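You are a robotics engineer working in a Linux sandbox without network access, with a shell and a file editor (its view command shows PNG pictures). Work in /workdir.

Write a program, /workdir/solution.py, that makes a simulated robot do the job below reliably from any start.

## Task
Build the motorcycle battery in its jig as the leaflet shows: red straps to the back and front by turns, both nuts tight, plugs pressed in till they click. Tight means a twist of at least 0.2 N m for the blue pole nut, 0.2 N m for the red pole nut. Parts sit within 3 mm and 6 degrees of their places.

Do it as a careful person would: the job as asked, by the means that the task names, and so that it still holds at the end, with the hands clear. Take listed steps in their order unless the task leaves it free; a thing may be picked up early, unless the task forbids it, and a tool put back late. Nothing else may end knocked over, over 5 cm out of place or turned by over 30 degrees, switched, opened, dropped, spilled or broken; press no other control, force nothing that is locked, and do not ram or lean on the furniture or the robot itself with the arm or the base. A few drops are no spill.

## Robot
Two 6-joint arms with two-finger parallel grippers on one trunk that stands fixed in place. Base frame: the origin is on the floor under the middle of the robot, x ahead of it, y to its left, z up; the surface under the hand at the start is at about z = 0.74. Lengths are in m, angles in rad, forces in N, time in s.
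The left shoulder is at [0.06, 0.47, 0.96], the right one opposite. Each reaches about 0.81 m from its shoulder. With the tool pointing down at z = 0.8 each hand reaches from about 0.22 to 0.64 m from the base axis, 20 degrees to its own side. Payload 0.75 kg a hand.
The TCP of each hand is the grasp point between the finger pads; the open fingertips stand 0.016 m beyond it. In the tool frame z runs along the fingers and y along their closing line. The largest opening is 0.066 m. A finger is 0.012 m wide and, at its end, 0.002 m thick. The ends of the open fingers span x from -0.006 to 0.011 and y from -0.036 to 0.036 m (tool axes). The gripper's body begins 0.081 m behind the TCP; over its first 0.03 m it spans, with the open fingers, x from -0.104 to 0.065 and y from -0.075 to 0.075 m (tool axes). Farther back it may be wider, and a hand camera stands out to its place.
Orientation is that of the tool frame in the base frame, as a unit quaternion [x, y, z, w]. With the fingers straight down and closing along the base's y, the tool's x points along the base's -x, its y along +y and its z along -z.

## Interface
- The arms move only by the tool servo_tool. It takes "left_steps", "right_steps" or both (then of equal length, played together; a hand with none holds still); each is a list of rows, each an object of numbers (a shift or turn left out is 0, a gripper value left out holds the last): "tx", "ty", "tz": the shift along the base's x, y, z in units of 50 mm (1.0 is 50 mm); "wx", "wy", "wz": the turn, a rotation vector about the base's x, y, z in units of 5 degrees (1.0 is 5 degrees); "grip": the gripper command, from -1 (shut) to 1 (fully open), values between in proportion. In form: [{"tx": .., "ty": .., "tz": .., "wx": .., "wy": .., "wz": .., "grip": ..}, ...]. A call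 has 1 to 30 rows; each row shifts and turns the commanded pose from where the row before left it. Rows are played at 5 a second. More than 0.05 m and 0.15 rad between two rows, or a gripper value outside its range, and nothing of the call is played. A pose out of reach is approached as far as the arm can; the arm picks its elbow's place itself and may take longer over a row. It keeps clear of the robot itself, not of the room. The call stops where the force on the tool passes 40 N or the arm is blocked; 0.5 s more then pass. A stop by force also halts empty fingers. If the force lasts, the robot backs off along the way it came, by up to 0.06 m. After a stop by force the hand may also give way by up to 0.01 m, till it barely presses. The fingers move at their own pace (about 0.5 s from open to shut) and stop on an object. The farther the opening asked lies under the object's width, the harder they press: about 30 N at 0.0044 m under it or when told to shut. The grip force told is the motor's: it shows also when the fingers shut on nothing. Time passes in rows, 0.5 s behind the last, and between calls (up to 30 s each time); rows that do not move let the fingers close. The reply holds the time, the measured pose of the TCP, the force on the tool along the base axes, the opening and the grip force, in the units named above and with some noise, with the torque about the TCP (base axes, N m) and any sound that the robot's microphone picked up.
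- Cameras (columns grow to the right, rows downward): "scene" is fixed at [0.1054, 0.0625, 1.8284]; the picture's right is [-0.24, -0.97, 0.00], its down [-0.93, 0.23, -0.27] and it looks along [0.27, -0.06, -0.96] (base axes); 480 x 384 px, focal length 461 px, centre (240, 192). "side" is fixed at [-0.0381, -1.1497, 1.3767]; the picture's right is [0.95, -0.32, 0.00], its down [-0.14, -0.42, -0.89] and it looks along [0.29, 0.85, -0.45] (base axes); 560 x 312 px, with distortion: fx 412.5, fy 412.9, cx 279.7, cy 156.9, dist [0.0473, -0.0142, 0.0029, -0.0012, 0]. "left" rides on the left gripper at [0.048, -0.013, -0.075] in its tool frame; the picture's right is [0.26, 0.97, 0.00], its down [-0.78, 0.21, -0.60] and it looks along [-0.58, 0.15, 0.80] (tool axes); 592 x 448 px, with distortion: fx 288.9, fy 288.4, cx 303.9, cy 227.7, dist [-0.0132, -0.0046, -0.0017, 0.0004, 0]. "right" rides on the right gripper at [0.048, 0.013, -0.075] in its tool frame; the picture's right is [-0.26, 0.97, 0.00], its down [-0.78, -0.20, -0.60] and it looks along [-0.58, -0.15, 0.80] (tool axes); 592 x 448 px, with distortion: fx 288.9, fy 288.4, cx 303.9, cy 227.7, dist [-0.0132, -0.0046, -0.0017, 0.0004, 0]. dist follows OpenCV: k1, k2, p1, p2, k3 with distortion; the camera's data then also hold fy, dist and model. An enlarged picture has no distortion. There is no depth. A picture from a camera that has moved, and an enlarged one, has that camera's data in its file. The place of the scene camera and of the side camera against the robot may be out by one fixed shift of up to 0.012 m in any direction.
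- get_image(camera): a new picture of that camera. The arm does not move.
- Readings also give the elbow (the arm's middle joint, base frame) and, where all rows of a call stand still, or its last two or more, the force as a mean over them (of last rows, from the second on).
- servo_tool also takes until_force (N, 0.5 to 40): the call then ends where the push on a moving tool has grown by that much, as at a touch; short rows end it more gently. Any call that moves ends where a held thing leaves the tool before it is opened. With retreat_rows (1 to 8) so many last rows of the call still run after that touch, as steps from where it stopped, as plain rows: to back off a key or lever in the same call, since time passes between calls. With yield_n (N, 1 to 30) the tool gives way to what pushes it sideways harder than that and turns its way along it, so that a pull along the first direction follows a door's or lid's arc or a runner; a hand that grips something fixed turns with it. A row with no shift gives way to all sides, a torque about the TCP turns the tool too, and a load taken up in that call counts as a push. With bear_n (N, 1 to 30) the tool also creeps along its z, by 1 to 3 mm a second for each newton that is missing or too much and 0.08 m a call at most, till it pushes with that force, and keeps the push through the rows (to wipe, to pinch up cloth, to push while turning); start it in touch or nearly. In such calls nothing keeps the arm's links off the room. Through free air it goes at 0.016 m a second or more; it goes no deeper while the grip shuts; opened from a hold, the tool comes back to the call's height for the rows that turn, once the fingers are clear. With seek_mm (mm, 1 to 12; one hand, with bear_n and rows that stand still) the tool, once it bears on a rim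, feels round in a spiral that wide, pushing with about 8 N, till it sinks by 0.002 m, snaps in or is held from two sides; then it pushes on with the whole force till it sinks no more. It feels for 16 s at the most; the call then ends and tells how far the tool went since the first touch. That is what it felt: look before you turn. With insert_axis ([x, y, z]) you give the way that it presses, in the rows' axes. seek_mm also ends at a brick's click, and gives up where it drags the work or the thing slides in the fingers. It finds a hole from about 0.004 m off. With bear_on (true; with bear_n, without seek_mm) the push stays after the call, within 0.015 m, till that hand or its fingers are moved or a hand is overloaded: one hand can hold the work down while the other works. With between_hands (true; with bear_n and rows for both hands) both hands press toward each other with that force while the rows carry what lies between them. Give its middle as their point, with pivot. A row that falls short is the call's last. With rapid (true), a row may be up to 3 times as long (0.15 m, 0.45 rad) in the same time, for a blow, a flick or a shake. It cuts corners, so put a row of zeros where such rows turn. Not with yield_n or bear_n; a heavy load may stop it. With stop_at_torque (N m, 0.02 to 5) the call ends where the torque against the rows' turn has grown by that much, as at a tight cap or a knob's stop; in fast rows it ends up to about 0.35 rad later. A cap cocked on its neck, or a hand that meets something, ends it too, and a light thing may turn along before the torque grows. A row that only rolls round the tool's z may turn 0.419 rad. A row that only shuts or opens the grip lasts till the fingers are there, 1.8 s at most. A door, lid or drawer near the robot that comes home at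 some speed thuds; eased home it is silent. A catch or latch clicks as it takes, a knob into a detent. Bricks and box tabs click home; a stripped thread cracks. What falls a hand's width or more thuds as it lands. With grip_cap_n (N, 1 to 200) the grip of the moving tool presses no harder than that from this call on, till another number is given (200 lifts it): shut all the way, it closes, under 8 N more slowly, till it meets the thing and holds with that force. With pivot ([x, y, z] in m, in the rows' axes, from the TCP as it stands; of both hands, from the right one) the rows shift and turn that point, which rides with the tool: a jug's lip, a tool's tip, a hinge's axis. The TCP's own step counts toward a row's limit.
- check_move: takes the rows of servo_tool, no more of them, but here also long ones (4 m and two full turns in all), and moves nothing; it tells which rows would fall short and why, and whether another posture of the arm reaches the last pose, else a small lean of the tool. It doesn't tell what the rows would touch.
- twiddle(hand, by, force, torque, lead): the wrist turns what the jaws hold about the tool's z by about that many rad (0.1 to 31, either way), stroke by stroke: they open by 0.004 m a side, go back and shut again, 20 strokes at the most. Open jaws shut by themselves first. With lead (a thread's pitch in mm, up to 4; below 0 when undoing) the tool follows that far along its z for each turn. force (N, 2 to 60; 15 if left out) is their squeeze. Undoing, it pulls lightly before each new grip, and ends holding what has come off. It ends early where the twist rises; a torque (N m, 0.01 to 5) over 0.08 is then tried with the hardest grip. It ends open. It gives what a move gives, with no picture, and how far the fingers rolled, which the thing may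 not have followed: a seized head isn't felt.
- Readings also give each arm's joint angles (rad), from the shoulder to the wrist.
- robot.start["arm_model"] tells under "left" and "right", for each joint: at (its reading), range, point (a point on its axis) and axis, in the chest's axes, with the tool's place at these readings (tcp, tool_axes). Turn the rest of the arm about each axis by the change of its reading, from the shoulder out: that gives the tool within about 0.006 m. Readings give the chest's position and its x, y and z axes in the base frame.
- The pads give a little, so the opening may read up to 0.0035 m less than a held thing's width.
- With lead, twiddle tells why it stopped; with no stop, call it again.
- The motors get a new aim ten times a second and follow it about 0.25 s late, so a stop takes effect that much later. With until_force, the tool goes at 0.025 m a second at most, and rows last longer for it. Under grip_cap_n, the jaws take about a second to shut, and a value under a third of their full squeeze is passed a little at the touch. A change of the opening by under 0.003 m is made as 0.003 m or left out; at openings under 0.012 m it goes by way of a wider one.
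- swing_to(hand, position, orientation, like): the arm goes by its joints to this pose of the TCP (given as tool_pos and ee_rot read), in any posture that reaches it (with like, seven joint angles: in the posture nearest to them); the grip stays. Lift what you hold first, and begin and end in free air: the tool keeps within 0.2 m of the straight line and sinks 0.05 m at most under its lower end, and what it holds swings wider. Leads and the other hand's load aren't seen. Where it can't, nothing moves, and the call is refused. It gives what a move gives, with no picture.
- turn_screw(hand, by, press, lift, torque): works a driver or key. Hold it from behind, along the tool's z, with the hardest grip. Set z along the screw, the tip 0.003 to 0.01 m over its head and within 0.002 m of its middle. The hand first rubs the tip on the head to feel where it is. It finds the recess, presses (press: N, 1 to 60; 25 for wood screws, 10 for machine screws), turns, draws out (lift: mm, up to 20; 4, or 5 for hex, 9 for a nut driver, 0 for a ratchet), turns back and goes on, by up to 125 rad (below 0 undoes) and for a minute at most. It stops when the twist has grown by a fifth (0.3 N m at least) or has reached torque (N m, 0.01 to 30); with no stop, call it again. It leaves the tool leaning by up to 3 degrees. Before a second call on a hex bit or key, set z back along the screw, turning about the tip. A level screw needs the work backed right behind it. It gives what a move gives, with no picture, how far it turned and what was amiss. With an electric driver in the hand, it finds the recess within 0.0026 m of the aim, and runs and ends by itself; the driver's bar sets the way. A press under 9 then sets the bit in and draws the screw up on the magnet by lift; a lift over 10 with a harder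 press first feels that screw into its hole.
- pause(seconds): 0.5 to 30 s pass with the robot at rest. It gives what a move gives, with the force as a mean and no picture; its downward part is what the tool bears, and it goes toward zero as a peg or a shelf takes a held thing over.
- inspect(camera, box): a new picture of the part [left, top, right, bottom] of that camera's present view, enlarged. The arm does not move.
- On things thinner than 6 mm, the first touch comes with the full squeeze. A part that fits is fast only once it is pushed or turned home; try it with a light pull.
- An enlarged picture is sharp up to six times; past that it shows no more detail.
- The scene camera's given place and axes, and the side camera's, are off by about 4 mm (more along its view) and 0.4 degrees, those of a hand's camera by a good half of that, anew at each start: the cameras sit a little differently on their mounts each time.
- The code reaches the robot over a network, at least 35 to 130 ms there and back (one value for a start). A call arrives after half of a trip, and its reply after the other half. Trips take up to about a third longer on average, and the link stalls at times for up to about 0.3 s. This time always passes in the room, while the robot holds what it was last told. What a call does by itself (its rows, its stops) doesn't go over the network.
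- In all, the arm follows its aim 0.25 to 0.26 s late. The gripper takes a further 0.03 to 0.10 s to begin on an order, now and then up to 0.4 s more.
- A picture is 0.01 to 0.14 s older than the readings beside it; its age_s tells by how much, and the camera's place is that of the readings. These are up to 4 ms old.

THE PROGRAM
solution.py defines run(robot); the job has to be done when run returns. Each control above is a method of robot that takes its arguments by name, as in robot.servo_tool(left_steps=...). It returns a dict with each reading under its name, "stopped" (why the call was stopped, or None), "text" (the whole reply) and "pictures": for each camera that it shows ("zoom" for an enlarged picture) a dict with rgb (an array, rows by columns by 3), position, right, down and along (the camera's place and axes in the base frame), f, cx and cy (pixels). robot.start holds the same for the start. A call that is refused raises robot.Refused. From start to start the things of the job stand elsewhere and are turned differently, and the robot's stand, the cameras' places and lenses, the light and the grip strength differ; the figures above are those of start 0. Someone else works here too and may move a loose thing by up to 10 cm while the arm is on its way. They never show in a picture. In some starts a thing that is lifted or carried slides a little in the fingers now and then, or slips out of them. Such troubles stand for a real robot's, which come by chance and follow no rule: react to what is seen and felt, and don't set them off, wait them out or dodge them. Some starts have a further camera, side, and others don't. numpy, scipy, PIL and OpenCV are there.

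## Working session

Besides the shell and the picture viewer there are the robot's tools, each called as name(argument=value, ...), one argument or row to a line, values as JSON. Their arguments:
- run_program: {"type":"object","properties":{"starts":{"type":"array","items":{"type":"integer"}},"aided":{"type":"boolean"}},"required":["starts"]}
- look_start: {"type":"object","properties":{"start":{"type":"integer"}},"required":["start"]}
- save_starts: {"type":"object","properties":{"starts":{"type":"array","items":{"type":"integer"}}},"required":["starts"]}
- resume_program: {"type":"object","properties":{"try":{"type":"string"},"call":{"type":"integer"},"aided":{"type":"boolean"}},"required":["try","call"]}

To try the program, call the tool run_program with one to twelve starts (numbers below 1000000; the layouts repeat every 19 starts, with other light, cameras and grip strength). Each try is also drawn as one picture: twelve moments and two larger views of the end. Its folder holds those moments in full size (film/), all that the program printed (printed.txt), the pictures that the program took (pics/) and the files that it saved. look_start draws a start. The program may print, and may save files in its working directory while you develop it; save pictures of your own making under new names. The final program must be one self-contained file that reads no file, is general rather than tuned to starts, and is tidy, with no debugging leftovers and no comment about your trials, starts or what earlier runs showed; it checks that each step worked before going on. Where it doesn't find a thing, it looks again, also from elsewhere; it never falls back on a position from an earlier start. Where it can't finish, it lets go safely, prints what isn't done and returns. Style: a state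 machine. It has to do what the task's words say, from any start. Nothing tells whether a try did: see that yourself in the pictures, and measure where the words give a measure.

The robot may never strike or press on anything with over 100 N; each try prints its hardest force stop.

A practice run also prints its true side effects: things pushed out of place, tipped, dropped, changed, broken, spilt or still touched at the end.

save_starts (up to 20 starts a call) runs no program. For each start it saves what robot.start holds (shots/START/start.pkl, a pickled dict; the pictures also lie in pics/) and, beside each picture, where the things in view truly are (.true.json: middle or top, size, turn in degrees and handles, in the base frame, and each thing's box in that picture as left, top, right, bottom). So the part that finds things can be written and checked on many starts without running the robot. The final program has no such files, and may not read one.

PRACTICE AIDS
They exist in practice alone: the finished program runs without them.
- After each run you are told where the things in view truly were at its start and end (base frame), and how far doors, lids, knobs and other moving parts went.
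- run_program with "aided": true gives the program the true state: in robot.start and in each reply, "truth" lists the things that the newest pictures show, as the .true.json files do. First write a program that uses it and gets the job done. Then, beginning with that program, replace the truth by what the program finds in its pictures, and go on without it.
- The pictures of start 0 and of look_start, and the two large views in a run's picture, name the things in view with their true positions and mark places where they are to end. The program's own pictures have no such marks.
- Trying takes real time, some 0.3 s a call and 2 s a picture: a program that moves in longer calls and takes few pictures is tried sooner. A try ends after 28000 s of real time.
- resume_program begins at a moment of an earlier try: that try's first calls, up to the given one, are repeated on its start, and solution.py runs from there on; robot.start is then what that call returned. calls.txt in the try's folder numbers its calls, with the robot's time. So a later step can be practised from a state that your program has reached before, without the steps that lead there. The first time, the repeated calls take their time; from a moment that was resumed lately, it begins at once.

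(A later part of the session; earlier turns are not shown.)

```bash
cd /workdir; cat src/s6_plan.py
```

```text
# ---------------------------------------------------------------- the table, and ways to move things

TRAVEL = TABLE + 0.18           # height at which the lowest point of hand and load passes over all else
LOW = TABLE + 0.03              # and at which a load is carried where nothing is in its way
TABLE_FRONT = -0.19             # how far the table can be used in front of the case's middle
RELAY_PLACES = [(0.32, -0.12), (0.32, -0.03), (0.32, 0.03), (0.32, 0.12), (0.52, -0.2), (0.5, 0.28)]
HAND_BODY = [box((-0.027, -0.076, -0.112), (0.027, 0.076, -0.079)),
             box((0.02, -0.028, -0.125), (0.068, 0.028, -0.071)),
             box((-0.105, -0.026, -0.14), (-0.02, 0.026, -0.086)),
             column(0, 0, 0.045, -0.25, -0.11)]
HAND_CLOUD = np.concatenate([solid.cloud(0.012) for solid in finger_solids(0.04) + HAND_BODY])
LEANS = sorted(np.arange(-135, 136, 5) * DEG, key=abs)
MAX_SLANT = 56 * DEG

# reach and grasp: the tool's pose in the part's axes as it takes the part and as it then holds it;
# target: where the part is to go; last: whether that is its seat.
Move = namedtuple('Move', 'cost arm part grip lean reach grasp target last', defaults=[None] * 8)
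NO_MOVE = Move(np.inf)


class Part:
    def __init__(self, kind, pose, supplied=False):
        self.kind, self.pose, self.supplied = kind, pose, supplied
        self.fitted = self.on_thread = False
        self.failures = []          # arms and leans with which moving it went wrong

    @property
    def shape(self):
        return self.kind.supplied if self.supplied else self.kind.shape


class Relief:
    """The height of what stands on the table, widened by a margin."""

    CELL, CORNER, SIZE = 3 * MM, np.array([0.0, -0.75]), np.array([300, 500])

    def __init__(self, points, margin):
        heights = np.full(self.SIZE, TABLE)
        np.maximum.at(heights, self.cells(points), points[:, 2])
        size = 2 * round(margin / self.CELL) + 1
        self.heights = cv2.dilate(heights, cv2.getStructuringElement(cv2.MORPH_ELLIPSE, (size, size)))

    def cells(self, points):
        return tuple(np.moveaxis(np.clip((points[..., :2] - self.CORNER) / self.CELL, 0, self.SIZE - 1).astype(int), -1, 0))

    def headroom(self, points):
        return points[:, 2] - self.heights[self.cells(points)]

    def level(self, view, pixel):
        """The height of the surface on which a small thing that shows at a pixel would lie."""
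        ray = view.on_level(pixel, np.arange(TABLE + 0.15, TABLE, -2 * MM)[:, None])
        return self.heights[self.cells(ray[np.argmax(self.headroom(ray) < 6 * MM)])]


class Table:
    """What is known to stand on the table."""

    def __init__(self, case, leaflet):
        self.case, self.leaflet = case, leaflet
        self.parts = []
        walls = CASE.cloud()
        walls = np.r_[walls[walls[:, 2] < RIM - MM], CASE.rows[:, :3]]
        self.fixed = np.r_[apply(case, walls), apply(leaflet, LEAFLET.solids[0][0].cloud(6 * MM))]
        self.pockets = None

    def place_holders(self):
        """The rack and the tray are grids of pockets, which are told from the parts that stand in them."""
        self.pockets = []
        for holder in (RACK, TRAY):
            feet = [apply(inverse(self.case), part.pose[:3, 3]) for part in self.parts
                    if part.supplied and part.kind.holder is holder]
            for a, b in itertools.product(feet, feet):
                foot = apply(self.case, (a[0], b[1], holder.height))
                if np.linalg.norm(a - b) < 0.06 and not self.has_pocket(holder, foot):
                    self.pockets.append((holder, foot))
                    self.fixed = np.r_[self.fixed, apply(frame(foot, self.case[:3, :3]), holder.solid.cloud())]

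    def has_pocket(self, holder, point, aside=0.0):
        """Whether a pocket lies about so far aside of a point; at first any point may have one."""
        return self.pockets is None or any(holder is other and np.linalg.norm((point - foot)[:2]) < aside + 0.012
                                           for other, foot in self.pockets)

    def obstacles(self, but=None):
        return np.concatenate([self.fixed] + [apply(part.pose, part.kind.cloud)
                                              for part in self.parts if part is not but])

    def blockers(self, but=()):
        """The shapes that may hide others, but for some parts or shapes."""
        things = [(part.kind.shape, part.pose) for part in self.parts if part not in but]
        return [(shape, pose, 0.3 * MM) for shape, pose in things + [(CASE, self.case), (LEAFLET, self.leaflet)]
                if shape not in but]

    def explains(self, view, pixel, colour):
        """Whether a patch of colour is that of a part that is known already."""
        marks = np.reshape([apply(part.pose, part.kind.mark) for part in self.parts if part.kind.colour == colour], (-1, 3))
        return (np.linalg.norm(view.on_level(pixel, marks[:, 2:]) - marks, axis=1) < 0.012).any()

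    def free_spots(self, part, rest):
        """Stances with room around them in which the part can be put down: between the arms, or before one."""
        relief = Relief(self.obstacles(part), 3 * MM)
        free = relief.heights == TABLE
        free[:int(max(0.22, self.case[0, 3] + TABLE_FRONT) / relief.CELL)] = False
        room = distance_transform_edt(free) * relief.CELL
        places = np.array(list(itertools.product(np.arange(0.26, 0.66, 0.012), np.arange(-0.36, 0.36, 0.012))))
        for yaw in [0] if part.kind.round and abs(rest[2, 2]) > 0.9 else np.arange(0, 360, 30) * DEG:
            pose = frame(R=rot_z(yaw)) @ rest
            footprint = np.unique(np.round(apply(pose, part.kind.cloud)[:, :2] / (8 * MM)), axis=0) * 8 * MM
            gap = room[relief.cells(places[:, None] + footprint)].min(1)
            merit = np.where(gap > 0.012, np.minimum(gap, 0.05), -1)
            for best in {np.argmax(merit - 0.25 * np.linalg.norm(places - wish, axis=1)) for wish in RELAY_PLACES}:
                if merit[best] > 0:
                    yield Stance(self, part, moved(pose, (*places[best], TABLE)))


def clearance(tool, solids, points):
    """The least distance of the hand from some points."""
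    local, least = apply(inverse(tool), points), 0.012
    for solid in solids:
        near = local[((local > solid.points.min(0) - least) & (local < solid.points.max(0) + least)).all(1)]
        least = min(least, solid.distance(near).min(initial=least))
    return least


def trunk_gap(arm, tool):
    """How far the hand, where the robot reckons it to be, stays from the robot's own trunk."""
    if tool[0, 3] > 0.38:
        return 0.1
    x, y, z = apply(arm.chain(arm.joints_for(tool))[0], HAND_CLOUD).T
    return min(np.maximum(x - 0.18, z - 0.83).min(), np.max([x - 0.15, 0.36 - abs(y), z - 0.95], axis=0).min())


def hover(arm, tool, height, point=FINGERTIP):
    """The pose raised, and tipped toward the shoulder about a point of the tool if it is too far."""
    tool = raised(tool, height)
    pivot = apply(tool, point)
    tip = turned_about(pivot, rot(unit(np.cross(UP, arm.shoulder - pivot)) * DEG))
    for _ in range(35):
        if arm.stretch(tool) < 0.598:
            break
        tool = tip @ tool
    return tool


class Stance:
    """A pose of a part, from which it has to go straight up by so much, and how it can be held there."""

    def __init__(self, table, part, pose, rise=0.03, gap=12 * MM):
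        self.table, self.part, self.pose, self.rise, self.gap = table, part, pose, rise, gap
        self.grip = part.kind.grip_at(pose)
        self.tilt = 0 if self.grip.swings else tilt_of(pose)
        self.efforts = functools.cache(self.efforts)

    def points(self):
        points = self.table.obstacles(self.part)
        return points[np.linalg.norm(points - self.pose[:3, 3] - 0.1 * UP, axis=1) < 0.27]

    def swing(self, grip, turn):
        """The angle by which the part is off upright about the line between the fingers, if it swings back by itself."""
        return np.arctan2(self.pose[2, :3] @ rot_z(turn)[:, 0], self.pose[2, 2]) if grip.swings else 0

    def reach(self, grip, turn, slide, lean):
        """The tool's pose for a hold."""
        return self.pose @ grip.grasp(turn, slide, lean - self.swing(grip, turn))

    def efforts(self, arm, grip, lean):
        """What speaks against each of a grip's holds."""
        if abs(abs(lean) - self.tilt) > MAX_SLANT or np.linalg.norm(self.pose[:3, 3] - arm.shoulder) > 0.95:
            return np.full(len(grip.holds), np.inf)
        return np.array([np.inf if grip.swings and abs(lean - self.swing(grip, turn)) > 92 * DEG else
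                         self.effort(arm, grip, self.reach(grip, turn, slide, lean)) + abs(slide) / 0.04
                         for turn, slide in grip.holds])

    def effort(self, arm, grip, tool, slack=0.0):
        """What speaks against a pose of the tool here; slack widens the limits."""
        slant = np.arccos(np.clip(-tool[2, 2], -1, 1))
        solids = finger_solids(min(grip.width + self.gap, MAX_OPENING))
        lowest = min(apply(tool, finger.points)[:, 2].min() for finger in solids) - TABLE
        if slant > MAX_SLANT + slack / 3 or lowest < -(0.5 + 20 * slack) * MM:
            return np.inf
        if (strain := arm.strain(tool)) >= 1 + slack:
            return np.inf
        strain = max(strain, arm.strain(raised(tool, self.rise)), (0.03 - trunk_gap(arm, tool)) / 0.02)
        if strain >= 1 + slack:
            return np.inf
        above = hover(arm, tool, 0.07)
        fingers = clearance(tool, solids, self.points)
        body = min(clearance(tool, HAND_BODY, self.points),
                   apply(tool, HAND_CLOUD[HAND_CLOUD[:, 2] < -0.06])[:, 2].min() - TABLE,
                   clearance(above, solids + HAND_BODY, self.points) if above[2, 2] != tool[2, 2] else 1)
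        if fingers < (0.5 - 10 * slack) * MM or body < (3 - 10 * slack) * MM:
            return np.inf
        return (0.5 * (slant / (25 * DEG)) ** 2 + (tool[2, 1] / 0.3) ** 2 + 2 * strain ** 2
                + 2 * max(0, 1 - fingers / (5 * MM)) ** 2 + 3 * max(0, 1 - body / (12 * MM)) ** 2)


def skim(arm, relief, goal, corners):
    """The poses in which the held part follows some corners as low as it can; the hand turns on the longest leg."""
    foot, load = arm.foot(), arm.load()
    stops = np.array([apply(arm.tool(), foot), *corners, apply(goal, foot)])
    lengths = np.linalg.norm(np.diff(stops[:, :2], axis=0), axis=1)
    q0, q1, tools = arm.q, arm.joints_for(goal), [arm.tool()]
    for leg, length in enumerate(lengths):
        turning = leg == lengths.argmax()
        count = int(max(length / 0.025, turning * np.abs(q1 - q0).max() / 0.14)) + 1
        for t in np.arange(1, count + 1) / count:
            tool = arm.tool(q0 + t * (q1 - q0)) if turning else tools[-1]
            tools.append(moved(tool, (1 - t) * stops[leg] + t * stops[leg + 1] - apply(tool, foot)))
    feet = np.array([apply(tool, foot)[2] for tool in tools])
    heights = np.maximum(LOW, feet + [0.014 - relief.headroom(apply(tool, load)).min() for tool in tools])
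    heights = maximum_filter1d(heights, 3)
    heights[[0, -1]] = np.maximum(heights, feet)[[0, -1]]
    heights[-2] = heights[-2:].max()
    return [hover(arm, tool, height, foot) for tool, height in zip(tools, heights - feet)]


def low_route(arm, table, goal):
    """The way for a held part on which it would fall least far, and not behind the case; None if there is none."""
    relief, foot = Relief(table.obstacles(arm.part), 0.021), arm.foot()
    start, end = (apply(inverse(table.case) @ tool, foot) for tool in (arm.tool(), goal))
    front = -CASE_X - 0.035 - arm.part.kind.cloud[:, 0].max()
    gate, corner = (front, end[1], end[2]), (front, np.sign(start[1]) * (CASE_Y + 0.07), end[2])
    limit = max(0.9, arm.strain(arm.tool()), arm.strain(goal)) + 0.1

    def risk(tools):
        feet = np.array([apply(inverse(table.case) @ tool, foot) for tool in [arm.tool(), *tools, goal]])
        behind = (feet[:, 0] > 0.02) & (np.abs(feet[:, 1]) < CASE_Y + 0.06)
        return np.linalg.norm(np.diff(feet, axis=0), axis=1) @ (feet[:, 2] * (1 + 2 * behind))[1:]

    routes = [skim(arm, relief, goal, [apply(table.case, point) for point in corners])
              for corners in ([], [gate], [corner, gate])]
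    return next((tools for tools in sorted(routes, key=risk)
                 if all(arm.strain(tool) < limit and trunk_gap(arm, tool) > 0.008 for tool in tools)), None)


def best_move(arms, start, end, limit=np.inf):
    """The easiest way for one arm to take a part from one stance to another, if it costs less than the limit."""
    part, grip, best = start.part, start.grip, NO_MOVE._replace(cost=limit)
    if grip.swings and end.tilt:
        return NO_MOVE
    for lean, arm in itertools.product(LEANS, arms):
        slants = np.abs(abs(lean) - np.array([start.tilt, end.tilt]))
        if slants.max() > MAX_SLANT or 0.5 * (slants ** 2).sum() / (25 * DEG) ** 2 > best.cost:
            continue
        warned = sum(3 for failed in part.failures if failed[0] is arm and abs(failed[1] - lean) < 8 * DEG)
        picks = start.efforts(arm, grip, lean) + (0.3 if lean < 0 else 0) + warned
        if picks.min() >= best.cost:
            continue
        places = end.efforts(arm, grip, lean)
        i, j = (picks.argmin(), places.argmin()) if part.kind.round else [(picks + places).argmin()] * 2
        if picks[i] + places[j] < best.cost:
            reach, grasp = inverse(part.pose) @ start.reach(grip, *grip.holds[i], lean), grip.grasp(*grip.holds[i], lean)
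            target = end.pose @ frame(R=rot_z(grip.holds[j, 0] - grip.holds[i, 0]))
            best = Move(picks[i] + places[j], arm, part, grip, lean, reach, grasp, target, False)
    return best if best.arm else NO_MOVE


def askew(table, part):
    """Stances in which a small part is taken as if it were tipped a little, to keep the hand off its neighbours."""
    return [Stance(table, part, raised(turned_about(part.pose[:3, 3], rot(7 * DEG * axis)) @ part.pose, 2 * MM))
            for axis in polygon(0, 0, 0, 1, 6)]


def relay(arms, starts, spots, goal, best):
    """The first move of a way over spots on the table, if one is easier than the best move so far."""
    detour = 8.0 if goal.part.kind.holder else 4.0
    reached = [(0.0, start, None) for start in starts]
    while reached:
        cost, stance, first = reached.pop(min(range(len(reached)), key=lambda k: reached[k][0]))
        if cost >= best.cost:
            break
        if first and stance not in spots:
            continue
        spots = [spot for spot in spots if spot is not stance]
        move = best_move(arms, stance, goal, best.cost - cost)
        if move.arm:
            best = (first or move._replace(last=True))._replace(cost=cost + move.cost)
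        for spot in spots if cost + detour < best.cost and cost < 4 * detour else ():
            move = best_move(arms, stance, spot, best.cost - cost - detour)
            if move.arm:
                reached.append((cost + detour + move.cost, spot, first or move))
    return best


def make_room(table, arms):
    """A move that takes a small part away from the place that both arms reach best."""
    def distance(thing):
        return np.linalg.norm(thing.pose[:2, 3] - (table.case[0, 3] + TABLE_FRONT + 0.08, 0))

    for part in sorted(table.parts, key=distance):
        if part.kind.round and not (part.fitted or part.supplied) and distance(part) < 0.11:
            start = Stance(table, part, part.pose)
            moves = [best_move(arms, start, spot) for spot in table.free_spots(part, np.eye(4)) if distance(spot) > 0.13]
            if any(move.arm for move in moves):
                return min(moves, key=lambda move: move.cost)
    return NO_MOVE


def plan(table, arms, parts, goal):
    """The first move on the easiest way to bring one of some like parts to a goal, by way of the table if need be."""
    kind, best = parts[0].kind, NO_MOVE
    starts = [Stance(table, part, part.pose)
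              for part in sorted(parts, key=lambda part: np.linalg.norm((part.pose - goal.pose)[:2, 3]))]
    for start in starts:
        move = best_move(arms, start, goal, best.cost - 0.5)
        best = move._replace(last=True) if move.arm else best
    for start in starts:
        rests = [rest for rest in kind.rests if tilt_of(rest) < min(start.tilt + 0.3, 2)
                 and (kind.round or max(rest[2, 2], rest[2, :3] @ start.pose[2, :3]) > 0.7)]
        spots = [spot for rest in rests for spot in table.free_spots(start.part, rest)] if best.cost > 4 else []
        best = relay(arms, [start], spots, goal, best)
        if best.arm is None and kind.round:
            best = relay(arms, askew(table, start.part), spots, goal, best)
        if best.arm:
            return best
    return NO_MOVE if kind.round else make_room(table, arms)


def best_stroke(table, arms, nut):
    """The arm, its lean and the highest and lowest turn between which it can best screw a nut on."""
    stance, turns = Stance(table, nut, nut.pose, 0.015, 9 * MM), nut.kind.grip.holds[:, 0]
    best = 0, None
    for lean, arm in itertools.product(np.arange(0, 51, 5) * DEG, arms):
        easy = np.tile(stance.efforts(arm, stance.grip, lean) < 1.7 + 0.5 * (lean / (25 * DEG)) ** 2, 2)
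        for first in range(len(turns)):
            count = np.argmin(np.r_[easy[first:first + len(turns) - 3], False]) - 1
            merit = count / (1 + (lean / (30 * DEG)) ** 2)
            if merit > best[0]:
                best = merit, (arm, lean, turns[first] + count * turns[1], turns[first])
    return best[1]
```

```bash
cd /workdir; cat src/s7_skills.py
```

```text
# ---------------------------------------------------------------- handling parts

def allow(level, height, tilt=1.0, turn=1.0):
    return np.array([level * MM, level * MM, height * MM, tilt * DEG, tilt * DEG, turn * DEG])


class Hand(Arm):
    """An arm with what it holds."""

    def __init__(self, robot, name):
        super().__init__(robot, name)
        self.part, self.hold = None, None       # hold: the part's pose in the tool's axes
        self.width = 0.0                        # of the part, between the fingers
        self.parked = False

    def foot(self):
        return FINGERTIP if self.part is None else self.hold[:3, 3]

    def held_pose(self):
        return self.tool() @ self.hold

    def load(self):
        """Points all over the hand and what it holds, in the tool's axes."""
        return np.r_[HAND_CLOUD, apply(self.hold, self.part.kind.cloud)]

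    def offset(self, tool):
        """Where the fingertips, or the foot of what they hold, are against where they would be at a pose."""
        return apply(self.tool(), self.foot()) - apply(tool, self.foot())

    # Moving

    def upright_path(self, tool, start, end, step=0.025):
        heights = np.linspace(start, end, int(abs(end - start) / step) + 2)[1:]
        return [self.joints_for(hover(self, tool, h, self.foot())) for h in heights]

    def lift(self, height, step=0.008):
        self.play(self.upright_path(self.tool(), 0, height, step))

    def rise(self):
        height = TRAVEL - apply(self.tool(), self.foot())[2]
        if height > 0.005:
            self.lift(height, 0.025)

    def travel(self, tool):
        self.parked = False
        self.rise()
        self.sweep(tool, self.foot())

    def approach(self, table, tool, height):
        """Goes to a height above a pose: with a load by a low way if there is one, or else over the top of everything."""
        route = self.part and low_route(self, table, hover(self, tool, height, self.foot()))
        if route:
            self.play([self.joints_for(pose) for pose in route + route[-1:] * 2])
            top = apply(route[-1], self.foot())[2] - apply(tool, self.foot())[2]
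        else:
            top = max(height, TRAVEL - apply(tool, self.foot())[2])
            self.travel(hover(self, tool, top, self.foot()))
        if top > height + MM and np.linalg.norm(self.offset(raised(tool, top))) < 0.03:
            path = self.upright_path(tool, top, height)
            self.play(path + path[-1:] * 2)
        if np.linalg.norm(self.offset(raised(tool, height))) > 0.02:
            raise Blocked

    def draw_out(self, table):
        """Takes a group from between its neighbours toward the robot, if that way is free."""
        relief, load = Relief(table.obstacles(self.part), 9 * MM), self.load()
        tools = [moved(self.tool(), -d * table.case[:3, 0]) for d in np.arange(1, 7) * 0.015]
        if all(relief.headroom(apply(tool, load)).min() > 6 * MM and self.strain(tool) < 1 and trunk_gap(self, tool) > 0.008
               for tool in tools):
            self.play([self.joints_for(tool) for tool in tools])

    def park(self, aside=0.42):
        if self.parked != aside:
            self.travel(frame((0.25, -aside * self.side, 1.03), hand_axes(0, 0)))
            self.parked = aside

    def lower(self, tool, end, force, step=2.5 * MM, enough=-np.inf):
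        """Goes down toward a height above a pose till it is low enough or held back; gives the height it got to.

        The joints' friction can stop a move too, so a stop only counts if the next try gets no farther.
        """
        height = self.offset(tool)[2]
        for attempt in range(5):
            arrived = self.play(self.upright_path(tool, height, end, step), touching=True, until_force=force + attempt)
            before, height = height, self.offset(tool)[2]
            if arrived or height < enough or attempt and before - height < 0.4 * MM:
                break
        return height

    # Looking

    def view_of(self, table, shape, pose, spare, but=()):
        view = look(self, around(shape, pose, spare))
        view.blockers += table.blockers([self.part, *but])
        if self.part:
            view.blockers.append((self.part.kind.shape, self.held_pose(), 0.5 * MM))
        return view

    def register(self, table, shape, pose):
        """The shift and turn by which the case, or its cover, shows off its pose from here."""
        view = self.view_of(table, shape, pose, 0, [shape])
        fit = view.search(shape, [pose], seen_from(self, pose) + spread(2 * MM, 0.4 * DEG), 6 * MM)
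        return fit.pose @ inverse(pose) if fit.score > 0.35 else np.eye(4)

    def post_shift(self, table, top):
        """How far a post, which has some play, stands off the pose of its top."""
        view = self.view_of(table, POST, top, 6 * MM, [part for part in table.parts if part.fitted])
        fit = view.search(POST, [top], spread(np.array([1.2, 1.2, 0.3]) * MM, 0.1 * DEG), 2 * MM)
        return (fit.pose - top)[:3, 3] * (fit.score > 0.4)

    def inspect_hold(self):
        """Measures how the part sits in the fingers, in which it may have slid and turned."""
        kind, pose, tool = self.part.kind, self.held_pose(), self.tool()
        if self.opening < self.width - 7 * MM:
            raise Lost
        covariance = carried(inverse(self.hold) @ frame(FINGERTIP),
                             spread(np.array([2, 0.5, 2]) * MM, np.array([1, 6, 1.5]) * DEG))
        best = None
        for pitch, reach in ((6, 4 * MM), (60, 10 * MM)):
            poses = [tool @ turned_about(FINGERTIP, rot_y(a * DEG)) @ self.hold
                     for a in sorted(range(-pitch, pitch + 1, 6), key=abs)]
            view = look(self, np.concatenate([around(kind.shape, guess, reach) for guess in poses]))
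            fit = view.search(kind.shape, poses, covariance, reach)
            best = fit if best is None or fit.score > best.score + 0.1 else best
            if best.score > 0.45:
                break
        if best.score > 0.35:
            self.hold = inverse(tool) @ best.pose

    # Taking and leaving

    def reach_down(self, tool):
        """Brings the open fingers around a part; tells whether they got there."""
        for height in (0.02, 0.012):
            if not self.go(raised(tool, height), 0.008):
                return False
            self.align(raised(tool, height), allow(1.8, 4, 2, 2), FINGERTIP, 2)
        for _ in range(2):
            if self.lower(tool, 0, 6, 3 * MM, 1.5 * MM) < 1.5 * MM:
                break
        if np.linalg.norm(self.offset(tool)[:2]) > 2 * MM:
            self.align(raised(tool, self.offset(tool)[2]), allow(2, 2, 2, 2), FINGERTIP, 2)
        return np.linalg.norm(self.offset(tool)[:2]) < 5 * MM and self.offset(tool)[2] < 4.5 * MM

    def close_on(self, part, grasp, width, squeeze):
        """Shuts the fingers, which centre the part, and tells whether they have it."""
        self.grip(0, grip_cap_n=squeeze)
        if not width - 7 * MM < self.opening < width + 3 * MM:
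            return False
        slip = untwist(frame(-FINGERTIP) @ inverse(self.tool()) @ part.pose @ grasp @ frame(FINGERTIP))
        self.part, self.width, part.supplied = part, width, False
        self.hold = frame(FINGERTIP) @ twist(slip * (1, 0, 1, 0, 1, 0)) @ frame(-FINGERTIP) @ inverse(grasp)
        return True

    def swing_up(self, grasp):
        """Raises a lightly held group over its foot, so that it swings upright between the fingers."""
        pose, tool = self.held_pose(), self.tool()
        spoke = apply(tool, FINGERTIP) - pose[:3, 3]
        swing = rotvec(Rotation.align_vectors([UP], [spoke])[0].as_matrix())
        path = [moved(tool, rot(t * swing) @ spoke - spoke + t * (TABLE - pose[2, 3]) * UP * (pose[2, 3] < TABLE + 0.012))
                for t in np.linspace(0.1, 1, 12)]
        self.play([self.joints_for(pose) for pose in path], touching=True)
        self.lift(0.012, 4 * MM)
        self.grip(0, grip_cap_n=BY_STRAPS.squeeze)
        self.hold = inverse(grasp)
        self.inspect_hold()

    def release(self):
        part, self.part = self.part, None
        part.pose = self.held_pose()
        self.grip(self.width + 6 * MM)
        self.lift(0.035)

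    # Fitting

    def tap(self, target, step, inside):
        """Lowers the part over a target till it is held back or inside; gives where its foot got to."""
        tool = target @ inverse(self.hold)
        above = raised(tool, step.entry + 5 * MM)
        self.go(above, 5 * MM)
        self.align(above, allow(0.6 * step.catch / MM, 2.5, 1.2, 6 if step.kind.round else 0.8), self.foot(), 4)
        self.lower(tool, step.entry - step.depth - 8 * MM, 5, 1.5 * MM, inside)
        return self.offset(tool)

    def enter(self, target, step):
        """Taps where the way in most likely is, till the part goes in. Each miss rules a place out.

        A nut only sinks a little, which is told against a tap on the rim of its post.
        """
        places = np.array(list(itertools.product(np.arange(-6, 6.1, 0.5), repeat=2))) * MM
        ray = unit((target - self.camera())[:2, 3])
        belief = np.exp(-((places @ ray / (1.7 * MM)) ** 2 + (places @ (ray[1], -ray[0]) / MM) ** 2) / 2)

        def takes(place):
            return np.exp(-(np.linalg.norm(places - place, axis=-1) / step.catch) ** 4)

        inside = step.entry - step.depth
        if step.kind in NUTS:
            rim = self.tap(moved(target, 4 * MM * unit(self.tool()[:3, 1] * (1, 1, 0))), step, inside)[2]
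            inside = np.clip(rim - step.entry, -1.5 * MM, 1.5 * MM) + step.entry - 1.5 * MM
        for attempt in range(6):
            if attempt or step.kind in NUTS:
                self.lift(5 * MM, 3 * MM)
                self.inspect_hold()
            aim = places[np.argmax(takes(places[:, None]) @ belief)]
            reached = self.tap(moved(target, (*aim, 0)), step, inside)
            if reached[2] < inside:
                return True
            belief *= 1 - 0.9 * takes(aim + reached[:2])
        return False

    def push_home(self, target):
        """Lowers a part that has gone in till it sits; gives its height over the target."""
        tool = target @ inverse(self.hold)
        for _ in range(2):
            tool = moved(tool, self.offset(tool) * (0.5, 0.5, 0))
            height = self.lower(tool, -5 * MM, 6, 4 * MM if self.offset(tool)[2] > 0.03 else 1.5 * MM, 2 * MM)
            if height < 2.5 * MM:
                break
        return height

    def push_till_click(self, tool):
        for force in (13, 20, 27):
            if not self.clicked:
                self.play(self.upright_path(tool, self.offset(tool)[2], -(4 + 0.7 * force) * MM, 1.5 * MM),
                          touching=True, until_force=force)
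        self.play([self.q])

    def press(self, point):
        """Presses down on a point with the shut fingertips till there is a click."""
        R = self.tool()[:3, :3]
        corner = FINGERTIP - (5 * MM * np.sign(R[2, 0]) if abs(R[2, 0]) > 0.15 else 0, 0, 0)
        tool = frame(point - R @ corner, R)
        self.grip(0, grip_cap_n=15)
        self.go(raised(tool, 0.008), 0.008)
        self.align(raised(tool, 0.008), allow(1.5, 3, 3, 5), FINGERTIP, 3)
        self.push_till_click(tool)
        self.lift(0.03)

    def screw_on(self, nut, lean, first, last, height):
        """Turns a nut that stands so high over its seat, stroke by stroke; tells whether it got tight."""
        seat, grip = raised(nut.pose, -height), nut.kind.grip

        def grasp(turn, rise):
            return raised(seat, rise) @ grip.grasp(turn, 0, lean)

        def arc(start, end, rise, sink=0.0):
            count = int(abs(end - start) / 0.135) + 1
            return [self.joints_for(grasp(start + (end - start) * k / count, rise - sink * k / count))
                    for k in range(1, count + 1)]

        def turn_now(near):
            return near + difference(self.tool(), grasp(near, 0))[5]

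        turn, turned = first, 0.0
        while turned < 2 * np.pi * (height / PITCH + 4):
            rise = max(height - turned / (2 * np.pi) * PITCH, 0)
            self.play(arc(turn, first, rise))
            self.align(grasp(first, rise), allow(1.2, 2, 2, 5), grip.pad, 2)
            self.grip(0, grip_cap_n=30)
            if self.opening < grip.width - 4 * MM:
                return False
            before = self.q[5]
            free = self.play(arc(first, last, rise, (first - last) / (2 * np.pi) * PITCH), True, stop_at_torque=0.2)
            turn = last if free else turn_now(first - min(abs(self.q[5] - before), first - last))
            turned += first - turn
            while not free and turn > last:
                self.servo([{'wz': -0.6}, {}, {}], pivot=(seat - self.tool())[:3, 3].tolist())
                turn -= 0.6 * 5 * DEG
                if self.torque @ self.tool()[:3, 2] / self.tool()[2, 2] > TIGHT:
                    self.grip(grip.width + 9 * MM)
                    return True
            self.grip(grip.width + 9 * MM)
        return False
```

```bash
cd /workdir; cat src/s8_job.py
```

```text
# ---------------------------------------------------------------- the job

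class State(enum.Enum):
    FIND_FIXTURES = enum.auto()
    CALIBRATE = enum.auto()
    SURVEY = enum.auto()
    CHOOSE = enum.auto()
    PICK = enum.auto()
    SET_DOWN = enum.auto()
    FIT = enum.auto()
    CHECK = enum.auto()
    TIGHTEN = enum.auto()
    LOST = enum.auto()
    BLOCKED = enum.auto()
    FINISH = enum.auto()
    END = enum.auto()


class Job:
    """Each state is the method of its name, which gives the next state."""

    SETBACKS = 8            # allowed for any one step

    def __init__(self, robot):
        self.hands = [Hand(robot, 'left'), Hand(robot, 'right')]
        self.scene = SceneCamera(robot)
        self.random = np.random.default_rng(0)
        self.steps = leaflet_steps(1)       # those still to do
        self.table = None
        self.last_seen = None               # where to begin looking for what is missing
        self.move = None
        self.target = None                  # the present step's seat, as the working hand sees it
        self.felt_home = False
        self.setbacks = 0

    def setback(self, what, state):
        print(f'{self.steps[0].name}: {what}')
        self.setbacks += 1
        return state

    def missing(self):
        return (Counter(step.kind for step in self.steps)
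                - Counter(part.kind for part in self.table.parts if not part.fitted))

    def forget(self, part):
        self.last_seen = part.pose[:3, 3]
        self.table.parts.remove(part)

    def make_way_for(self, hand):
        for other in self.hands:
            if other is not hand:
                other.park()

    def goal(self, part):
        step = self.steps[0]
        return Stance(self.table, part, self.table.case @ step.seat, step.entry + 5 * MM, 6 * MM)

    def seen_seat(self, hand):
        """The shift and turn by which the battery shows off its known place from where a hand is."""
        if self.steps[0].kind in GROUPS + (COVER,):
            return hand.register(self.table, CASE, self.table.case)
        return hand.register(self.table, COVER.shape, self.table.case @ COVER_SEAT)

    def step_done(self):
        self.move.part.pose, self.move.part.fitted = self.table.case @ self.steps.pop(0).seat, True
        self.setbacks = 0
        return State.CHOOSE

    # States

    def find_fixtures(self):
        case = leaflet = Fit(None, 0.0, -np.inf, None)
        for sides in ((0.42, 0.42), (0.14, 0.42), (0.42, 0.14), (0.6, 0.6), (0.14, 0.14)):
            for hand, aside in zip(self.hands, sides):
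                hand.park(aside)
            case = max(case, find_case(self.scene), key=lambda fit: fit.score)
            if case.score > 0.35:
                leaflet = max(leaflet, find_leaflet(self.scene, case.pose), key=lambda fit: fit.evidence)
            if case.score > 0.55 and leaflet.evidence > 25:
                break
        if case.score < 0.35 or leaflet.evidence < 10:
            print('The case or the leaflet was not found.')
            return State.FINISH
        self.table, self.last_seen = Table(case.pose, leaflet.pose), case.pose[:3, 3] - (0.03, 0, 0)
        self.steps = leaflet_steps(-1 if case.pose[1, 3] > 0 else 1)
        return State.CALIBRATE

    def calibrate(self):
        for hand in self.hands:
            self.make_way_for(hand)
            lenses = []
            for tool in itertools.islice(calibration_poses(hand, self.table.case, self.random), 16):
                hand.travel(tool)
                sight_case(hand, self.table.case)
                if sum(score > 0.6 for score, _ in lenses) < 3:
                    lenses.append(find_fingers(hand))
                if len(hand.sightings) == 9:
                    break
            if len(hand.sightings) < 5:
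                print(f'The {hand.name} hand does not find the case.')
                return State.FINISH
            best = [lens for _, lens in sorted(lenses, key=lambda pair: -pair[0])[:3]]
            hand.lens = best[0] @ twist(np.median([untwist(inverse(best[0]) @ lens) for lens in best], axis=0))
        return State.SURVEY

    def survey(self):
        poses = survey_poses(self.hands, self.table, self.last_seen, self.random)
        for count, (hand, tool) in enumerate(itertools.islice(poses, 14)):
            self.make_way_for(hand)
            hand.travel(tool)
            if hand.opening < MAX_OPENING - 3 * MM:
                hand.grip(MAX_OPENING)
            scan(hand, self.table, self.missing, 0.01 * count)
            if self.missing() and count % 7 == 6:
                scan(self.scene, self.table, self.missing, 0.01 * count)
            if not self.missing():
                break
        if self.table.pockets is None:
            self.table.place_holders()
        return State.CHOOSE

    def choose(self):
        if not self.steps or self.setbacks > self.SETBACKS:
            return State.FINISH
        parts = [part for part in self.table.parts if part.kind is self.steps[0].kind and not part.fitted]
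        if parts and parts[0].on_thread:
            return State.TIGHTEN
        if not parts:
            for part in [part for part in self.table.parts if part.kind.colour == self.steps[0].kind.colour and not part.fitted]:
                self.forget(part)
            self.setbacks += 2
            return self.setback('no such part is in sight', State.SURVEY)
        self.move = plan(self.table, self.hands, parts, self.goal(parts[0]))
        if self.move.arm is None:
            for part in parts:
                self.forget(part)
            self.setbacks += 2
            return self.setback('no way to move the part', State.SURVEY)
        return State.PICK

    def pick(self):
        hand, part, grip, reach = self.move.arm, self.move.part, self.move.grip, self.move.reach
        self.make_way_for(hand)
        hand.rise()
        hand.grip(grip.width + 12 * MM)
        hand.approach(self.table, part.pose @ reach, 0.04)
        view = hand.view_of(self.table, part.shape, part.pose, 0.012, [part])
        fit = refind(view, part, 0.012)
        if fit.score < 0.75 * part.kind.sure:
            self.forget(part)
            return self.setback('the part is not where it was', State.SURVEY)
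        part.pose = fit.pose
        if part.kind in GROUPS and not sort_group(view, part):
            return self.setback('this is another group, or it stands the other way round', State.CHOOSE)
        if Stance(self.table, part, part.pose).effort(hand, grip, part.pose @ reach, 0.15) == np.inf:
            return self.setback('the part needs another hold', State.CHOOSE)
        in_rack = part.supplied and part.kind.holder is RACK
        swings = grip.swings and tilt_of(part.pose) > 20 * DEG
        if not (hand.reach_down(part.pose @ reach) and hand.close_on(
                part, reach if grip.swings else self.move.grasp, grip.width, 5 if swings else grip.squeeze)):
            hand.grip(grip.width + 12 * MM)
            hand.lift(0.04)
            part.failures.append((hand, self.move.lean))
            return self.setback('the fingers missed the part', State.CHOOSE)
        if swings:
            hand.swing_up(self.move.grasp)
        hand.lift(0.042 if in_rack else 0.028)
        if in_rack:
            hand.draw_out(self.table)
        return State.FIT if self.move.last else State.SET_DOWN

    def set_down(self):
        """Stands the held part on the table: at the planned spot, or else wherever that is easiest."""
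        hand, part = self.move.arm, self.move.part

        def effort(spot):
            return spot.effort(hand, self.move.grip, spot.pose @ inverse(hand.hold), 0.2) + 5 * tilt_of(spot.pose)

        spot = None if self.move.last else Stance(self.table, part, self.move.target)
        if spot:
            hand.approach(self.table, spot.pose @ inverse(hand.hold), 0.04)
        hand.inspect_hold()
        if spot is None or effort(spot) == np.inf:
            spot = min((spot for rest in part.kind.rests for spot in self.table.free_spots(part, rest)), key=effort)
            hand.approach(self.table, spot.pose @ inverse(hand.hold), 0.04)
        tool = spot.pose @ inverse(hand.hold)
        hand.go(raised(tool, 0.01), 0.006)
        hand.align(raised(tool, 0.01), allow(3, 3, 1, 5), hand.foot(), 3)
        hand.lower(tool, -8 * MM, 4, 1.5 * MM, 0.5 * MM)
        hand.release()
        part.pose = moved(spot.pose, (part.pose - spot.pose)[:3, 3] * (1, 1, 0))
        return State.CHOOSE

    def fit(self):
        step, hand, part = self.steps[0], self.move.arm, self.move.part
        self.target, self.felt_home, hand.clicked = self.move.target, False, False

        def in_reach():
            return self.goal(part).effort(hand, self.move.grip, self.move.target @ inverse(hand.hold), 0.25) < np.inf

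        for attempt in range(3):
            if attempt:
                hand.lift(0.025)
            elif in_reach():
                hand.approach(self.table, self.move.target @ inverse(hand.hold), step.entry + 0.028)
            hand.inspect_hold()
            if not in_reach():
                return self.setback('the part has slid too far in the fingers', State.SET_DOWN)
            shown = self.seen_seat(hand)
            self.target = shown @ self.move.target
            if step.kind in NUTS + (SEAL, BUSH):
                self.target = moved(self.target, hand.post_shift(self.table, raised(self.target, step.entry)))
            if hand.enter(self.target, step):
                break
        else:
            hand.lift(0.025)
            part.failures.append((hand, self.move.lean))
            return self.setback('the part does not go in', State.SET_DOWN)
        if step.kind is PLUG:
            hand.push_till_click(self.target @ inverse(hand.hold))
            self.felt_home = hand.clicked
        elif step.kind not in NUTS:
            self.felt_home = hand.push_home(self.target) < 3.5 * MM
        hand.release()
        if step.kind is PLUG and not hand.clicked:
            hand.press(apply(part.pose, 24 * MM * UP))
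            hand.grip(0.04)
        return State.CHECK

    def check(self):
        """Looks whether the part sits at its seat, or a nut on the start of its thread."""
        step, hand, part = self.steps[0], self.move.arm, self.move.part
        if not (self.felt_home or step.kind in NUTS):
            self.target = self.seen_seat(hand) @ self.move.target
        view = hand.view_of(self.table, part.shape, part.pose, 0.012, [part] + [
            other for other in self.table.parts if other.kind in GROUPS and step.kind not in GROUPS])
        released = max((part.pose - self.target)[2, 3], 0)
        poses = [raised(self.target, h) for h in np.arange(0, released + 4 * MM, 4 * MM)]
        fit = view.search(part.shape, poses, resting(part.kind, self.target, 1.2, 3, 2, 1.5), 3 * MM)
        height = (fit.pose - self.target)[2, 3]
        if fit.score < 0.3 and not self.felt_home:
            self.forget(part)
            return self.setback('the part is not at its seat', State.SURVEY)
        part.pose = raised(self.table.case @ step.seat, height)
        if step.kind in NUTS:
            part.on_thread = True
            return State.TIGHTEN
        if hand.clicked if step.kind is PLUG else self.felt_home or height < (8 if step.kind in GROUPS else 2.5) * MM:
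            return self.step_done()
        return self.setback('the part is not home', State.CHOOSE)

    def tighten(self):
        step, nut, grip = self.steps[0], self.move.part, self.move.grip
        stroke = best_stroke(self.table, self.hands, nut)
        if stroke is None:
            print('No hand can turn the nut.')
            return State.FINISH
        hand, lean, first, last = stroke
        self.make_way_for(hand)
        hand.rise()
        hand.grip(grip.width + 9 * MM)
        hand.approach(self.table, nut.pose @ grip.grasp(first, 0, lean), 0.035)
        seat = self.seen_seat(hand) @ self.table.case @ step.seat

        def find_nut():
            view = hand.view_of(self.table, nut.shape, raised(seat, 5 * MM), 0.01, self.table.parts)
            return view.search(nut.shape, [raised(seat, h * MM) for h in (8, 4, 0)],
                               resting(nut.kind, seat, 1.2, 2, 1.5, 1), 3 * MM)

        fit = find_nut()
        if fit.score < 0.3:
            self.forget(nut)
            return self.setback('the nut is not on its post', State.SURVEY)
        height = (fit.pose - seat)[2, 3]
        nut.pose = frame(fit.pose[:3, 3], nut.pose[:3, :3])
        tight = hand.reach_down(nut.pose @ grip.grasp(first, 0, lean)) and hand.screw_on(nut, lean, first, last, height)
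        hand.grip(grip.width + 9 * MM)
        hand.lift(0.035)
        seat = self.seen_seat(hand) @ self.table.case @ step.seat
        height = (find_nut().pose - seat)[2, 3]
        nut.pose = raised(self.table.case @ step.seat, height)
        if tight and height < 3.5 * MM:
            return self.step_done()
        nut.on_thread = height < 6 * MM or self.setbacks % 2 == 0
        return self.setback('the nut is not tight', State.CHOOSE)

    def lost(self):
        """The fingers may have caught the part elsewhere, so they open before the hand moves."""
        hand, part = self.move.arm, self.move.part
        if hand.part is None:
            hand.grip(self.move.grip.width + 9 * MM)
            return self.setback('the fingers slipped off', State.CHOOSE)
        hand.release()
        if self.move.last and np.linalg.norm((part.pose - self.move.target)[:2, 3]) < 0.02:
            return self.setback('the part slipped from the fingers over its seat', State.CHECK)
        self.forget(part)
        return self.setback('the part slipped from the fingers', State.SURVEY)

    def blocked(self):
        hand, part = self.move.arm, self.move.part
        part.failures.append((hand, self.move.lean))
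        self.move = self.move._replace(last=True)
        if hand.part and self.setbacks > self.SETBACKS + 2:
            hand.lower(hand.tool(), TABLE - hand.held_pose()[2, 3], 5)
            hand.release()
        return self.setback('the hand did not get there', State.SET_DOWN if hand.part else State.CHOOSE)

    def finish(self):
        for hand in sorted(self.hands, key=lambda hand: bool(hand.parked)):
            hand.park()
        print('Not done: ' + ', '.join(step.name for step in self.steps) if self.steps else 'The battery is built.')
        return State.END


def run(robot):
    job, state = Job(robot), State.FIND_FIXTURES
    while state is not State.END:
        try:
            state = getattr(job, state.name.lower())()
        except Lost:
            state = State.LOST
        except Blocked:
            state = State.BLOCKED
```

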